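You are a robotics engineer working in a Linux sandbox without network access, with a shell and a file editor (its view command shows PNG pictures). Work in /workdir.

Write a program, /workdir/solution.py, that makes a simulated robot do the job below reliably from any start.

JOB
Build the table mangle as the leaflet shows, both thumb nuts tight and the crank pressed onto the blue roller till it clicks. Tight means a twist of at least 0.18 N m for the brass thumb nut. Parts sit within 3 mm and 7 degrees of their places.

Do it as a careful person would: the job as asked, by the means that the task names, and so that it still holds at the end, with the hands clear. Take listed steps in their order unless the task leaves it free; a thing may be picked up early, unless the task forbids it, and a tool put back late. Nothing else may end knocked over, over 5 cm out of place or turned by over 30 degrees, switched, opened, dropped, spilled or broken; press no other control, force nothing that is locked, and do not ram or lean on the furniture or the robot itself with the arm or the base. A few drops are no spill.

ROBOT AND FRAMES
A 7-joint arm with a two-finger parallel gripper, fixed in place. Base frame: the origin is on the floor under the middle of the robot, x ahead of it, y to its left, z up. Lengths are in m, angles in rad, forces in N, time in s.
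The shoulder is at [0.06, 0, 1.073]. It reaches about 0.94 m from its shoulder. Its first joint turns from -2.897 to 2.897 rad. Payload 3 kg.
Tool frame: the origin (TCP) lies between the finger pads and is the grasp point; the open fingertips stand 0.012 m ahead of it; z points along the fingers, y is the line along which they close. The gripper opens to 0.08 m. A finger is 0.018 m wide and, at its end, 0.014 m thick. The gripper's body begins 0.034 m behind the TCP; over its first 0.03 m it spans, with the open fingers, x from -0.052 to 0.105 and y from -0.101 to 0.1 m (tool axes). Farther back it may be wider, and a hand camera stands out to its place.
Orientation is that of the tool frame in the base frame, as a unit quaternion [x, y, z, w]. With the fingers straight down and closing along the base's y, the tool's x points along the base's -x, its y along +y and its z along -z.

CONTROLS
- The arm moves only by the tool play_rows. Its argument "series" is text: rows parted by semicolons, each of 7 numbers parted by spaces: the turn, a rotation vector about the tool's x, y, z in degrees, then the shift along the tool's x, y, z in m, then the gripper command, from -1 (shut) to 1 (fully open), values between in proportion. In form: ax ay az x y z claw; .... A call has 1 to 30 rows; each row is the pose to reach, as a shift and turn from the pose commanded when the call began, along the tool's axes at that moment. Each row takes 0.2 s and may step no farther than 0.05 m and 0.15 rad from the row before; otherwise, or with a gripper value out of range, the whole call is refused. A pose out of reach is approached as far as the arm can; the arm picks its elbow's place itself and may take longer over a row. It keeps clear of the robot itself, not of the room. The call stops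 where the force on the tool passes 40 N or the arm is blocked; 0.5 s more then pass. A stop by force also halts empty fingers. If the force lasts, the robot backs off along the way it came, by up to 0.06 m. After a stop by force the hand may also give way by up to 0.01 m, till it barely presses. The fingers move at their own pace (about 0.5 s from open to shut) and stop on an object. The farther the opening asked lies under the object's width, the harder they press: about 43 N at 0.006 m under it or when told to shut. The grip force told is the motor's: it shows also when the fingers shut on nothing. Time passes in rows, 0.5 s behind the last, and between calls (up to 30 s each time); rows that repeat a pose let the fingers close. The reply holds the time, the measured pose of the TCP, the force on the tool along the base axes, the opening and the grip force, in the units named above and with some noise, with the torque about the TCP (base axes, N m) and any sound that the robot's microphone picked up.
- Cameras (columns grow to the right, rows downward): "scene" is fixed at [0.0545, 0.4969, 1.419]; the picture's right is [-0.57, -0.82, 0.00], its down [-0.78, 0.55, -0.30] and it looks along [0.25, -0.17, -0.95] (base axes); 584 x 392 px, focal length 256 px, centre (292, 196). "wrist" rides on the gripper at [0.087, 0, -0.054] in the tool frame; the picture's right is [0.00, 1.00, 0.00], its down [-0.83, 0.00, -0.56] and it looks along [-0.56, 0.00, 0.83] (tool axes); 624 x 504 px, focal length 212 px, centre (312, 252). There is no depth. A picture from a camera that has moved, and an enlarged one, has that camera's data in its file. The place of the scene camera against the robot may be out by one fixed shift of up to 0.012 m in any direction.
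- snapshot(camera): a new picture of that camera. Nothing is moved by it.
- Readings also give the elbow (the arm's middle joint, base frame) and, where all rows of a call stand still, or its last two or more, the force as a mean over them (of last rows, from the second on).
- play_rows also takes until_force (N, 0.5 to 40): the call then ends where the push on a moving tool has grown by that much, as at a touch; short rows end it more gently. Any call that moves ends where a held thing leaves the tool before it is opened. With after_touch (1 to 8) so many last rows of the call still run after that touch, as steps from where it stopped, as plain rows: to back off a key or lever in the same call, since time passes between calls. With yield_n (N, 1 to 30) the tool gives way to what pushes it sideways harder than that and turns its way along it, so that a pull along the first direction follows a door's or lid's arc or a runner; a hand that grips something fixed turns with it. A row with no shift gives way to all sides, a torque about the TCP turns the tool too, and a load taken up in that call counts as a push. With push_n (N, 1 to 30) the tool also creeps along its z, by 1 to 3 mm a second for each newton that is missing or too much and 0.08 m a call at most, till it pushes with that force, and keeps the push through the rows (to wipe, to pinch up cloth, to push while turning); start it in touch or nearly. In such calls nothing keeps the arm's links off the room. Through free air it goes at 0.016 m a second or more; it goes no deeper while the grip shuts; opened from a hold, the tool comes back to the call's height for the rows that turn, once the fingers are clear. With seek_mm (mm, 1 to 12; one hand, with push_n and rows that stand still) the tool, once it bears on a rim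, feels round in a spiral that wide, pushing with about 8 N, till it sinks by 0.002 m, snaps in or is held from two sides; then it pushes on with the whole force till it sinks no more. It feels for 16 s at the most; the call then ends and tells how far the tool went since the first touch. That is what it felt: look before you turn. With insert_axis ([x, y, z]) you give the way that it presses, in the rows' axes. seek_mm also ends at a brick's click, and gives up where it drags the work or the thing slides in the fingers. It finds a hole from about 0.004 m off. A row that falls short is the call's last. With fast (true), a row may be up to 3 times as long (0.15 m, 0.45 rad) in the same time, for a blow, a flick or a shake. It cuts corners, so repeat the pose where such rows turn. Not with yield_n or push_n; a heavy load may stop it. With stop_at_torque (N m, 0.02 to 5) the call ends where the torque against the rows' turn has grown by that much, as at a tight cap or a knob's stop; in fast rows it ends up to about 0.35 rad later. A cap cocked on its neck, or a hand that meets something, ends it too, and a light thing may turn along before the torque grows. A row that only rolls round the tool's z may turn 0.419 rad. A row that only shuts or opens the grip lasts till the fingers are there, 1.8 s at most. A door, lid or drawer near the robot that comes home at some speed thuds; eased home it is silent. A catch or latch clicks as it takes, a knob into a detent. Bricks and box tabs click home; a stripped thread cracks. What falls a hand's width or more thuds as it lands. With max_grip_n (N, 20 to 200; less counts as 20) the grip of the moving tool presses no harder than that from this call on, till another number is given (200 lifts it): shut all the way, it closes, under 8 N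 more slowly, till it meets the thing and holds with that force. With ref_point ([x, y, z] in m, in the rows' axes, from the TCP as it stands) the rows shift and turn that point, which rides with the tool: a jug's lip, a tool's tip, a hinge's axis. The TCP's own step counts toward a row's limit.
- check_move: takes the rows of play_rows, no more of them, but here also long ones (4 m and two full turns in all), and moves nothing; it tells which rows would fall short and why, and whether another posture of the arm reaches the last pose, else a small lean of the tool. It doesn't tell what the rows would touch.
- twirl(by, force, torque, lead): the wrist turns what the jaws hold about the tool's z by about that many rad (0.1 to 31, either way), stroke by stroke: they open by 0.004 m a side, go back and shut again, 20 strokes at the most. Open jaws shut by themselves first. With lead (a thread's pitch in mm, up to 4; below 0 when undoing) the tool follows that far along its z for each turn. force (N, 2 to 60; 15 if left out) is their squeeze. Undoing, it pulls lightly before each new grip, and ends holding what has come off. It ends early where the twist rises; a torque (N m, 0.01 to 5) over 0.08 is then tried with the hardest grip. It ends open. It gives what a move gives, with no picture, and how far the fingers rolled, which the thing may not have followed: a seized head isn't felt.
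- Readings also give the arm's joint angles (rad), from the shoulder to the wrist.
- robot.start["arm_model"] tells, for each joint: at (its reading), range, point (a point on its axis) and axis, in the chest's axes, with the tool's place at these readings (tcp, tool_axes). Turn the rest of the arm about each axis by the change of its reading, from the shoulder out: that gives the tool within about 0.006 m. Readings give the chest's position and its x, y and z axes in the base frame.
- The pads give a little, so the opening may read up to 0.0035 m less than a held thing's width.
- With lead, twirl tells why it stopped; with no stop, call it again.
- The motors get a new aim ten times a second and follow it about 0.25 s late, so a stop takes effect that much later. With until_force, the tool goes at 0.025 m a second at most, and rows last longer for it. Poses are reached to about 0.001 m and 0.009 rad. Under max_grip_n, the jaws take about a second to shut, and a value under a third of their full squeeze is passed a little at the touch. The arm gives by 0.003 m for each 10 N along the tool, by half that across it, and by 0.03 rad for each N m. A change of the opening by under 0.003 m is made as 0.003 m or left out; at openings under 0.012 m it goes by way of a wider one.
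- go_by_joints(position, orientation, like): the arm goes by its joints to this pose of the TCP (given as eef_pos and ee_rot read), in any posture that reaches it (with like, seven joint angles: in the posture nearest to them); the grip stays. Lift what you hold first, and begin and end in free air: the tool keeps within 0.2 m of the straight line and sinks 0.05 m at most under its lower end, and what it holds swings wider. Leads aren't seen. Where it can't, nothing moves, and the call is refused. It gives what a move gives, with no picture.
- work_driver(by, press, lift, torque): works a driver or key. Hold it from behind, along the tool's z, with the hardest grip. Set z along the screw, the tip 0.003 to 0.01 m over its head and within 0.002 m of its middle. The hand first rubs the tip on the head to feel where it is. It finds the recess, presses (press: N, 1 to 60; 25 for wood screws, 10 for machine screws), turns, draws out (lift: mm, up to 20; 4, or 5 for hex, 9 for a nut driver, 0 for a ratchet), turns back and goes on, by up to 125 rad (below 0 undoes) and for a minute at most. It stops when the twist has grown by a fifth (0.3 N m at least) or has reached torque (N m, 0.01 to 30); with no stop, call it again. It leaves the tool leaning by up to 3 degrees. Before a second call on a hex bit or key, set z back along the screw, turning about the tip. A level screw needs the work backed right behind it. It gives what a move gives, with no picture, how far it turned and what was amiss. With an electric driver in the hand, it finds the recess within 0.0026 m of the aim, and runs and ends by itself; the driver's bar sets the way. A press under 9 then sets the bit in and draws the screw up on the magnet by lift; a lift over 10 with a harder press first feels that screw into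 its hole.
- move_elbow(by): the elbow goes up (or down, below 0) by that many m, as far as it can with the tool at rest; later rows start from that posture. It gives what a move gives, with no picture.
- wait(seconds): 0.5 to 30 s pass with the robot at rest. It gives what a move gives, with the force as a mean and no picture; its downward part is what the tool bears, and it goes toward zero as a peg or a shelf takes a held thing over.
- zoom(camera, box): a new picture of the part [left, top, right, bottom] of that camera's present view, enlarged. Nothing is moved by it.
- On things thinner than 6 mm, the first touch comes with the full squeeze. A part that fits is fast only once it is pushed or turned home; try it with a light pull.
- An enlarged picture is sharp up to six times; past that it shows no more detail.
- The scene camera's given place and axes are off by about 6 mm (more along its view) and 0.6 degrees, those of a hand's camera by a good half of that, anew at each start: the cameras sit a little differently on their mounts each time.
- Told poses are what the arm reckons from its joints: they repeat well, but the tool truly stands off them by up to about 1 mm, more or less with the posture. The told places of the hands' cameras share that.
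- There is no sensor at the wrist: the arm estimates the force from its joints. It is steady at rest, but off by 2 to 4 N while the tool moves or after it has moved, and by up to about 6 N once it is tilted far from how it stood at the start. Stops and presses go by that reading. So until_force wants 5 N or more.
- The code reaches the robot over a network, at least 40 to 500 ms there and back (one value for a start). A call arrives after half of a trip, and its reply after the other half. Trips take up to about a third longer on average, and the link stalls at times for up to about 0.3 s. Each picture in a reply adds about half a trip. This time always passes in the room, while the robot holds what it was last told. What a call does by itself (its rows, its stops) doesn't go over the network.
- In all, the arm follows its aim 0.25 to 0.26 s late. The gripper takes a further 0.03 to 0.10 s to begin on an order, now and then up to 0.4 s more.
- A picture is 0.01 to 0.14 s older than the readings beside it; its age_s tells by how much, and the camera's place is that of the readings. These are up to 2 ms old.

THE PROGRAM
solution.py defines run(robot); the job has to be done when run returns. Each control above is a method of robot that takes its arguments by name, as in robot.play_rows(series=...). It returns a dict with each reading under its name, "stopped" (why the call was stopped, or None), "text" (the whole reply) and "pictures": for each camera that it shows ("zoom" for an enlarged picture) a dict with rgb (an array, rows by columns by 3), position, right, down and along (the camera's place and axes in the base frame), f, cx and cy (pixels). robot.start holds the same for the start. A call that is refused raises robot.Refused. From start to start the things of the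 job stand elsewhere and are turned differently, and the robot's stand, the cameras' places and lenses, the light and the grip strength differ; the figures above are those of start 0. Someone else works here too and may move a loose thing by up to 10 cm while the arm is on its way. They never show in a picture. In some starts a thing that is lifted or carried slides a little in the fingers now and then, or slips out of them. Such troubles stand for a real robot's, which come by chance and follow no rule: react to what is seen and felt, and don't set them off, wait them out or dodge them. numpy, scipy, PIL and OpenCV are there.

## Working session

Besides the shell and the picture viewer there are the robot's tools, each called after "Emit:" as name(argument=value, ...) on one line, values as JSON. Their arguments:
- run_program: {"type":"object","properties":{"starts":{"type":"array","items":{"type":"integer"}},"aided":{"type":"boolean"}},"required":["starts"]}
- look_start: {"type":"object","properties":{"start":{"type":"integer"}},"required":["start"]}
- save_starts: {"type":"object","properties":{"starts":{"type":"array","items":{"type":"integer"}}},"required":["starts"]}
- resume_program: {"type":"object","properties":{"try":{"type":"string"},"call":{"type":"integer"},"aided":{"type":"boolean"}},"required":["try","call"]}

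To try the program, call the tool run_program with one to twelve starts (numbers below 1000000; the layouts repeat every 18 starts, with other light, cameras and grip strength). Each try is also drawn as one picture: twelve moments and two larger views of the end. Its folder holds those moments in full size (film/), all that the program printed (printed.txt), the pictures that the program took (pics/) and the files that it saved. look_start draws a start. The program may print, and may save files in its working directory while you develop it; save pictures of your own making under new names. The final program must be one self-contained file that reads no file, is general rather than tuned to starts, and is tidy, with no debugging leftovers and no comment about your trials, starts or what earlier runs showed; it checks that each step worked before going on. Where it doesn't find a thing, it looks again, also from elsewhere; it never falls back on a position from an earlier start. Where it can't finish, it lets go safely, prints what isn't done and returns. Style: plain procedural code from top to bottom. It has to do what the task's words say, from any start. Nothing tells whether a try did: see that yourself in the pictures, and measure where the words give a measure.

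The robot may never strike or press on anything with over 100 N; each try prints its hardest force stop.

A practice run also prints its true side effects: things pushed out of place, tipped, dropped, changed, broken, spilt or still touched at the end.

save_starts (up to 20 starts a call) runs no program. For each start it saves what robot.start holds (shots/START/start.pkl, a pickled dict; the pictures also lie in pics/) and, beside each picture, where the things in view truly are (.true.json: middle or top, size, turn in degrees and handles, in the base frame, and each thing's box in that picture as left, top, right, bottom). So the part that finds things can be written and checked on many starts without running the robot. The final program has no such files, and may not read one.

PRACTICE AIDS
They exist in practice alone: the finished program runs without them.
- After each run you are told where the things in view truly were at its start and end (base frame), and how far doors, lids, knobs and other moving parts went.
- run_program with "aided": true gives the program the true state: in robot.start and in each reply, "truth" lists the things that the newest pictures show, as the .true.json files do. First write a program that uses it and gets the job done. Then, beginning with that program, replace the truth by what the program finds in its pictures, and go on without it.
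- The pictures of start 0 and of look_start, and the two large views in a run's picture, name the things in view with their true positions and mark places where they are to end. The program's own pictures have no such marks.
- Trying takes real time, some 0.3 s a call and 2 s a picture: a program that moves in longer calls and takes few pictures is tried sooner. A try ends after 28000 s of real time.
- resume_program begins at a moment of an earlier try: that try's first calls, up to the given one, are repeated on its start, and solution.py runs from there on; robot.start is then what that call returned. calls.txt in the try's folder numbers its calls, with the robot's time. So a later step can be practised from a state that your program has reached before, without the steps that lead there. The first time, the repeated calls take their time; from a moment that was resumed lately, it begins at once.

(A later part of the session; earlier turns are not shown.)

```bash
cd /workdir; ls; wc -l src/*.py
```

```text
dev
pics
runs
shots
solution.py
src
src_s10
src_s11
src_s12
src_s13
src_s14
src_s3
src_s4
src_s5
src_s6
src_s7
src_s8
src_s9
start0
    26 src/00_head.py
   178 src/10_geom.py
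   116 src/15_parts.py
    79 src/20_kin.py
   128 src/30_move.py
   169 src/40_see.py
    69 src/45_frame.py
   260 src/50_find.py
   209 src/55_room.py
   123 src/60_look.py
   207 src/65_survey.py
   390 src/70_grip.py
   430 src/80_build.py
  2384 total
```

```bash
cd /workdir; cat src/80_build.py
```

```text
# ---------------------------------------------------------------- putting parts in

TIGHT = 0.18
TWO_WAYS = [np.eye(4), turn(Z, 180)]
ANY_WAY = [turn(Z, yaw) for yaw in range(0, 360, 15)]


def frame_from_here(marks, frame):
    """The frame's pose as the hand's camera sees it round the marks, free of the arm's own errors."""
    view = photo(apply(state.frame, marks * MM), 6)
    screens = placed(state.built) + [(SHAPES[state.held.name], view.tool @ state.held.T)]
    belief, reaches = trust(0.7, 0.1), (2.5, 2, 1.5, 1, 0.7, 0.7)
    T, share, _ = fit(FRAME, frame, [view], belief, reaches, screens)
    if share < 0.7:
        guesses = [frame @ shift(*offset) for offset in product((-1.5, 0, 1.5), repeat=3)]
        shifted = best_fit(FRAME, guesses, [view], belief, reaches, screens)
        if shifted[1] > max(share + 0.15, 0.65):
            log('frame shifted %.2f' % share)  # dev
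            T, share, _ = shifted
    centre = pose(marks.mean(0) * MM); log('frame here %.2f' % share, g6(inv(state.frame) @ T @ centre, centre)); show(view, FRAME, T)  # dev
    return T if share > 0.4 else frame


def bring_near(step):
    """Carries the held part to where its way in begins, or in front of that, and makes sure of how it lies in the hand.
    Gives the tool's poses at the seat and at the beginning of the way in, both counted from the frame."""
    held = state.held
    for _ in range(4):
        seat, room = seat_for(held.T, held.width, step, 0.045)
        log('seat room %.1f' % room)  # dev
        if room < 0.5:
            raise Trouble("the hand has no room to put the %s in as it holds it" % step.name)
        seat = seat @ inv(held.T)
        ways_in = [shift(z=mm) @ pose(-step.way * (step.depth + STAND_OFF) * MM) @ seat for mm in range(0, 61, 15)]
        front = state.frame @ pose(step.side * step.aside * MM)
        way_in = next((tool for tool in ways_in if not step.aside or free_room(front @ tool) > 5), ways_in[-1])
        carry_to(front @ way_in, [state.frame @ way_in, state.frame @ seat])
        before = held.T
        look_in_hand()
        if max(distance(before, held.T)) < 2:
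            return seat @ before @ inv(held.T), way_in @ before @ inv(held.T)
    raise Trouble("the %s keeps sliding in the fingers" % step.name)


def slide_in(goal, way):
    """Feels the held part level along a way to a pose. Where it meets something, it is tried a little to each side.
    Gives the shift that got it there."""
    left = None
    for mm in 0, 3, -3, 6, -6:
        aside = pose(np.cross(way, Z) * mm * MM)
        if mm:
            move(pose(-way * (left + 6) * MM) @ aside @ goal, step=5)
        left = feel(aside @ goal, way, 7)
        if left < 2:
            log('SLID IN', mm) if mm else None  # dev
            return aside
        move(pose(-way * (left + 6) * MM) @ aside @ goal, step=10)
    raise Trouble("the %s met something in front of its place" % state.held.name)


def line_up(step):
    """Brings the held part to its way in and measures it against the frame; gives the tool's pose at the seat."""
    seat, way_in = bring_near(step)
    x, _, z = step.place[:3, 3] / MM
    marks = box((x - 15, x + 15), (-30, 30), (90, 160)) if x else box((-110, 110), (-30, 30), (10, 160))
    frame, aside = state.frame, np.eye(4)
    if step.aside:
        frame = frame_from_here(marks if z > 50 else box((-110, 110), (-70, 0), (10, 60)), frame)
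        move(frame @ pose(step.side * step.aside * MM) @ way_in)
        state.way_back = frame[:3, :3] @ step.side, state.aim
        aside = slide_in(frame @ way_in, -frame[:3, :3] @ step.side)
    state.way_back = -state.frame[:3, :3] @ step.way, state.aim
    return aside @ frame_from_here(marks, frame) @ seat


def work_in(seated, step, enough):
    """Feels the held part along its way to the seat till it is within so many millimetres. Where it catches, it is
    tried a little to each side, first to the side that it is pushed to. One that stops just short of the seat
    again and again is home, and merely lies lower in the fingers than was thought."""
    way = state.frame[:3, :3] @ step.way
    sides = np.array([Y, np.cross(step.way, Y)]) @ state.frame[:3, :3].T
    beyond = 0 if step.early else 1.5
    for k, aside in enumerate([(0, 0), (1, 0), (-1, 0), (1.8, 0), (0, 1), (0, -1), (-1.8, 0)]):
        goal = pose((aside @ sides + beyond * way) * MM) @ seated
        if k:
            move(pose(-way * (left + 5) * MM) @ goal, step=5)
        left = feel(goal, way, step.force, max(12, step.depth / 5))
        if left - beyond < enough + 0.4 * k:
            log('WENT IN', step.name, k, ((aside @ sides) @ state.frame[:3, :3]).round(1), 'tool x', (state.aim[:3, 0] @ state.frame[:3, :3]).round(1)) if k else None  # dev
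            return
        if not k:
            sides *= np.where(sides @ state.force < 0, -1, 1)[:, None]
        move(pose(-way * (left + 5) * MM) @ goal, step=10)
    raise Trouble("the %s did not go in" % step.name)


def lower_in(step):
    """Lets the held part down into its place and leaves it there."""
    work_in(line_up(step), step, 2)
    shelf = step.name == "feed shelf"
    state.built.append(Part(step.name, raised(let_go(5 if shelf else 3).T, -step.early)))
    if shelf:
        back_out(45)
    draw_back()


def twist_after_turn():
    """Turns the tool on clockwise by a little, and gives the twist about the vertical that the arm then feels."""
    play([state.aim @ turn(Z, 4)] * 2)
    return state.reply["ft_torque"][2]


def tighten(over_nut):
    """Twirls the nut under the tool down its stud, then turns it on with the hardest grip till it bears a twist
    well over that asked for. The jaws open right then, before they ride over the nut's corners and push it back."""
    for _ in range(3):
        for _ in range(4):
            reply = note(state.robot.twirl(by=31, torque=0.3, lead=1))
            state.aim, state.opening = state.tool, state.width
            log('twirl', reply['stopped'], reply.get('fingers rolled'), on_board(state.tool[:3, 3]))  # dev
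            if reply["stopped"]:
                break
        move(pose(over_nut, state.aim[:3, :3]) @ turn(Z, np.clip(np.degrees(-0.5 - state.joints[6]), -170, 170)), step=2)
        idle = np.mean([twist_after_turn() for _ in range(6)][1:])
        set_opening(0)
        twists = []
        while len(twists) < 24 and (len(twists) < 3 or np.mean(twists[-3:]) < 1.6 * TIGHT):
            twists.append(twist_after_turn() - idle)
        log('TWIST idle %.2f' % idle, np.round(twists, 2), 'w %.1f' % state.width, state.heard)  # dev
        set_opening(37)
        if np.mean(twists[-3:]) >= 1.6 * TIGHT:
            return True
    return False


def screw_on(step):
    """Sets the held nut on its stud, searching round where it meets the stud's tip, and turns it till it is tight."""
    seated = line_up(step)
    if feel(seated, -Z, 8) > 1.5:
        play([state.aim] * 2, push_n=8, seek_mm=3)
        log('seek', state.reply['stopped'], g6(inv(state.frame) @ state.tool, inv(state.frame) @ seated))  # dev
    if (state.tool - seated)[2, 3] > 4 * MM:
        raise Trouble("the thumb nut did not go onto its stud")
    state.built.append(Part(step.name, raised(state.tool @ state.held.T, -step.early)))
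    state.held = None
    if not tighten(at_height(state.tool, seated[2, 3] - (step.early - 0.5) * MM)[:3, 3]):
        state.faults.append("a thumb nut did not get tight")
    draw_back()


def press_on(step):
    """Slides the held crank onto the blue roller's shaft and presses till it clicks. The roller, which gives way
    to the push, is drawn back to the middle, and the crank is left to sink till it hangs."""
    seated = line_up(step)
    way = state.frame[:3, :3] @ step.way
    state.heard = ""
    work_in(seated, step, 3)
    for _ in range(16):
        if "snap" in state.heard or "click" in state.heard:
            break
        play([pose(way * MM) @ state.aim] * 2)
        log('press', on_board(state.tool[:3, 3]), state.force @ state.frame[:3, :3], state.heard)  # dev
    else:
        raise Trouble("the crank did not click")
    state.built.append(Part(step.name, seated @ state.held.T))
    state.held, width = None, state.held.width
    play(line(state.aim, pose(way * ((seated - state.aim)[:3, 3] @ way)) @ state.aim, 2))
    set_opening(width + 6)
    back_out(60)
    note(state.robot.wait(seconds=25))


# ---------------------------------------------------------------- the leaflet's steps

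def step_for(name, place, turns, depth, fasten=lower_in, early=0, way=-Z, lean=40, aside=0, side=-Y, force=11):
    """A step: the part's place in the frame, its like turns there, and how far before it the way in begins. The part
    is let go early by so much, and comes to its way in level from a side, from so far aside."""
    seats = [pose(-way * early * MM) @ place @ T for T in turns]
    return SimpleNamespace(name=name, place=place, seats=seats, depth=depth, fasten=fasten, early=early, way=way,
                           lean=lean, aside=aside, side=side, force=force)


STEPS = [
    step_for("gutter", shift(z=12), TWO_WAYS, 15, early=2, aside=75),
    *[step_for("brass bearing", shift(s * UPRIGHT_X, 0, 30), TWO_WAYS, 38, early=67) for s in ENDS],
    step_for("plain roller", shift(z=51), TWO_WAYS, 95),
    step_for("blue roller", shift(z=89), TWO_WAYS[:1], 57),
    *[step_for("black bearing", shift(s * UPRIGHT_X, 0, 96), TWO_WAYS, 39) for s in ENDS],
    *[step_for("spring", shift(s * UPRIGHT_X, 0, 110), ANY_WAY, 25) for s in ENDS],
    step_for("top bar", shift(z=POST_TOP), TWO_WAYS, 26, aside=70),
    *[step_for("thumb nut", shift(s * UPRIGHT_X, -s * STUD_Y, 142), ANY_WAY, 11, screw_on, early=6, lean=2) for s in ENDS],
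    step_for("crank", shift(124.5, 0, 89), [np.eye(4), turn(X, 180)], 18, press_on, way=-X, aside=45, side=X,
             force=8),
    step_for("feed shelf", shift(0, -52, 12), TWO_WAYS, 18, lean=70, aside=48, force=8),
]
BLUE_ROLLER = [step.name for step in STEPS].index("blue roller")


def measure(part, step):
    """Looks how a part sits in the frame, from a second side if it seems amiss. Gives its offset from its place in
    the frame's millimetres and how many degrees it is askew, or None where it does not show there."""
    views, found = [None], None
    for _ in range(2):
        views = look_at(centre_of(part), radius_of(part.name) + (22 if part.name in SMALL else 0), part, views[0])
        if not views:
            break
        frame, share = frame_in(views, (4, 3, 2, 1.5, 1, 0.7))
        if share < 0.3 or distance(frame @ step.place, state.frame @ step.place)[0] > 2.5:
            log('frame in doubt %.2f' % share, g6(frame @ step.place, state.frame @ step.place))  # dev
            follow_frame()
            frame, share = frame_in(views, (4, 3, 2, 1.5, 1, 0.7))
        seen = frame @ inv(state.frame)
        screens = [(FRAME, frame)] + [(SHAPES[other.name], seen @ other.T) for other in state.built if other is not part]
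        guesses, belief = [seen @ part.T, frame @ step.place], trust(2, 3)
        if part.name == "crank":
            guesses = [frame @ step.place @ turn(X, angle) for angle in range(-180, 1, 10)]
        elif part.name.endswith("roller"):
            guesses = [frame @ shift(x) @ step.place for x in (-3, 0, 3)]
        elif part.name == "gutter":
            belief = trust((2, 2, 0.3), (0.5, 0.5, 3))
        elif part.name == "spring":
            guesses, belief = [frame @ shift(z=z) @ step.place for z in (0, 10)], trust((2, 2, 0.03), 3)
        T, share, _ = best_fit(SHAPES[part.name], guesses, views, belief, (3, 2, 1.5, 1, 0.7, 0.5), screens)
        built_log(part, step, inv(frame) @ T, share, views, T, frame)  # dev
        if share > (0.45 if part.name in ("spring", "crank") else 0.56):
            part.T, found = inv(seen) @ T, offset_of(inv(frame) @ T, step)
            if sits_well(found, 2.8):
                break
    return found


def offset_of(T, step):
    point = middle_of(step.name) * (step.name != "crank")
    axes = [0] if step.name == "crank" or step.name.endswith("roller") else [2] if len(step.seats) > 2 else [0, 2]
    askew = max(np.degrees(np.arccos(min(1, abs(T[:3, k] @ step.place[:3, k])))) for k in axes)
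    return (apply(T, point) - apply(step.place, point)) / MM, askew


def grip_in_frame(part, tools, width, opening):
    """Shuts the jaws on a part that is built in, in the roomiest of the tool's poses; gives that pose."""
    tools = [tool for tool in tools if in_reach(tool, tool @ shift(z=-HOVER))]
    tool = max(tools, key=lambda tool: least_room(PALM, tool, standing()), default=None)
    if tool is None or least_room(PALM, tool, standing()) < 0:
        raise Trouble("the hand cannot get at the %s" % part.name)
    state.opening = opening
    travel(tool @ shift(z=-1.5 * HOVER), [tool])
    close_on(tool, -tool[:3, 2], width)
    return tool


def slide_roller(part, mm):
    """Slides a roller along its axis, holding it by its body, or by the crank's hub once that is on."""
    by_hub = any(other.name == "crank" for other in state.built)
    z, width = on_board(part.T[:3, 3])[2], 22 if by_hub else 38
    places = [(-31, 0, 0), (31, 180, 0), (-39, 0, -8), (39, 180, -8)]
    if by_hub:
        places = [(127.5 - mm, yaw, tilt) for yaw, tilt in ((180, 22), (180, 28), (0, -28), (0, -34))]
    grip_in_frame(part, [state.frame @ shift(x, 0, z + 3 * by_hub) @ pointing_down(yaw, tilt) for x, yaw, tilt in places],
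                  width, width + 12)
    ease_to(pose(state.frame[:3, 0] * mm * MM) @ state.tool)
    set_opening(width + 12)
    draw_back()


def off_its_peg(step):
    """Looks straight down on a step's spring. Gives by how many millimetres, along the rollers, it stands off its
    bearing's peg and off its place in the frame; noughts where the picture does not tell."""
    top = state.frame @ step.place @ shift(z=24)
    tools = [top @ shift(z=115) @ pointing_down(yaw) @ pose(-CAMERA[:3, 3]) for yaw in range(0, 360, 30)]
    travel(min(tools, key=lambda tool: distance(tool, state.aim)[1] + 1000 * (not in_reach(tool))))
    view = photo(apply(top, box((-12, 12), (-16, 16), (-24, 0)) * MM), 3)
    frame = frame_in([view], (3, 2, 1.5, 1, 0.7))[0]
    rocked = [frame @ step.place @ shift(z=-13) @ turn(X, degrees) @ shift(z=-1) for degrees in (-5, 0, 5)]
    bearing, share, _ = best_fit(SHAPES["black bearing"], rocked, [view], trust((1, 1, 0.05), (0.05, 0.05, 3)),
                                 (1.5, 1, 0.7, 0.5), [(FRAME, frame), (SHAPES["spring"], frame @ step.place)])
    guesses = [bearing @ shift(*offset) for offset in box((-1, 0, 1), (-1, 0, 1), (14,))]
    coil, coil_share, _ = best_fit(TOP_COIL, guesses, [view], trust((2, 2, 0.05), 0.05), (1, 0.7, 0.5, 0.4))
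    log('PEG %.2f %.2f' % (share, coil_share), ((inv(bearing) @ coil)[:2, 3] / MM).round(2), 'bearing', g6(inv(frame) @ bearing @ shift(z=14), step.place)[:3], 'coil', (apply(inv(frame) @ coil, [0, 0, .021]) / MM).round(1)); show(view, TOP_COIL, coil); show(view, 'black bearing', bearing, 1)  # dev
    return [(inv(T) @ coil)[0, 3] / MM * (min(share, coil_share) > 0.5) for T in (bearing, frame @ step.place)]


def centre_spring(number):
    """A spring has play on its peg, and so has its bearing in the frame. Where the two add up,
    the spring is set back on the peg."""
    spring = state.built[number]
    for _ in range(2):
        off, in_all = off_its_peg(STEPS[number])
        if not 0.4 < abs(off) < 2.5 or in_all * np.sign(off) < 1.2:
            return
        x = apply(inv(state.frame), centre_of(spring))[0] / MM
        tool = grip_in_frame(spring, [state.frame @ shift(x, 0, 130) @ pointing_down(yaw) for yaw in (90, -90)], 17.2, 26)
        across = pose(-state.frame[:3, 0] * (off + 0.3 * np.sign(off)) * MM)
        ease_to(raised(across @ tool, 1))
        log('CENTRE spring %.1f' % off, g6(inv(state.frame) @ state.tool, inv(state.frame) @ across @ tool))  # dev
        spring.T = across @ spring.T
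        set_opening(26)
        draw_back()


def centre_roller(number):
    """A roller has play along its axis and can creep; this keeps it in the middle."""
    part, step = state.built[number], STEPS[number]
    for _ in range(3):
        found = measure(part, step)
        if found is None or abs(found[0][0]) < 1.3:
            return
        log('CENTRE', part.name, found[0])  # dev
        slide_roller(part, -found[0][0])


def confirm(number):
    """Checks that a step's part sits in its place. One that does not, or turns up elsewhere, counts as loose again."""
    part, step = state.built[number], STEPS[number]
    if step.name.endswith("roller"):
        centre_roller(number)
    if step.name == "spring":
        centre_spring(number)
    found = measure(part, step)
    if sits_well(found, 2.8) or step.fasten is not lower_in:
        return
    lacking = missing().count(step.name)
    state.built.remove(part)
    if found:
        state.loose.append(part)
    else:
        survey()
        if missing().count(step.name) > lacking:
            return state.built.append(part)
    raise Trouble("the %s does not sit as it should" % step.name)


def sits_well(found, mm):
    return found is not None and np.linalg.norm(found[0]) < mm and found[1] < 7


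def after_slip(step):
    """A part that slipped out right over its place may have fallen into it, and is looked for there first."""
    part, state.slipped = state.slipped, None
    place = state.frame @ step.place
    if part.name == step.name and np.linalg.norm((part.T - place)[:2, 3]) < 12 * MM:
        if step.fasten is lower_in:
            state.built.append(Part(step.name, place))
        elif step.fasten is screw_on:
            state.loose.append(Part(step.name, raised(place, step.early)))


def carry_out(number):
    """One step of the leaflet, tried again where something goes wrong."""
    step = STEPS[number]
    checkpoint(); log('=====', number, step.name)  # dev
    for _ in range(8):
        try:
            draw_back()
            if state.slipped:
                after_slip(step)
            if len(state.built) == number:
                mishaps = state.held.mishaps if state.held else 0
                if state.held and (mishaps > 1 or state.held.name != step.name):
                    put_down()
                if mishaps:
                    follow_frame()
                if not state.held:
                    if step.name == "black bearing":
                        centre_roller(BLUE_ROLLER)
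                    fetch(step)
                step.fasten(step)
            return confirm(number)
        except (Trouble, state.robot.Refused) as trouble:
            print("Trying again: %s." % trouble)
            if state.held:
                state.held.mishaps += 1
            log('TROUBLE', trouble); checkpoint()  # dev
    raise Trouble("the %s could not be fitted" % step.name)


def inspect():
    """A last look at all that is built, but for the springs, which are shut in under the top bar."""
    centre_roller(BLUE_ROLLER)
    for part, step in zip(state.built, STEPS):
        if step.name != "spring" and not sits_well(measure(part, step), 3):
            state.faults.append("the %s may not sit in its place" % step.name)


def clear_hand():
    """Sets down what is still held, if need be right where the hand is, and takes the hand well away."""
    for attempt in range(4):
        try:
            draw_back()
            if state.held and attempt < 3:
                put_down()
            elif state.held:
                set_down_at(at_height(state.aim, state.board[2, 3]))
            state.opening = FULL_OPENING
            return travel(state.board @ shift(0, -170, 280) @ pointing_down(-90))
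        except (Trouble, state.robot.Refused) as trouble:
            print("Trying again: %s." % trouble)
    state.faults.append("the hand could not be taken away")


def begin(robot):
    arm = {key: np.array(value) for key, value in robot.start["arm_model"].items()}
    arm["chest"] = np.array(robot.start["chest position"])
    vars(state).update(robot=robot, arm=arm, shoulder=arm["chest"] + arm["point"][0], mount=np.eye(4),
                       focal=robot.start["pictures"]["wrist"]["f"], opening=FULL_OPENING, heard="", way_back=None,
                       built=[], loose=[], leaflet=[], held=None, faults=[], surveys=0, unfound=None, slipped=None,
                       failed=[])
    note(robot.start)
    state.aim = state.tool


def run(robot):
    robot = Spy(robot)  # dev
    resume(robot) if CP else None  # dev
    if not CP:  # dev
        begin(robot)
    try:
        if not CP:  # dev
            find_frame()
        for number in range(len(state.built), len(STEPS)):
            carry_out(number)
        inspect()
    except (Trouble, robot.Refused) as trouble:
        state.faults.append(str(trouble))
    if state.leaflet:
        clear_hand()
    if len(state.built) < len(STEPS):
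        state.faults.append("still to be fitted: " + ", ".join(step.name for step in STEPS[len(state.built):]))
    print("Not done: %s." % "; ".join(state.faults) if state.faults else "The mangle is built.")
    report()  # dev
```

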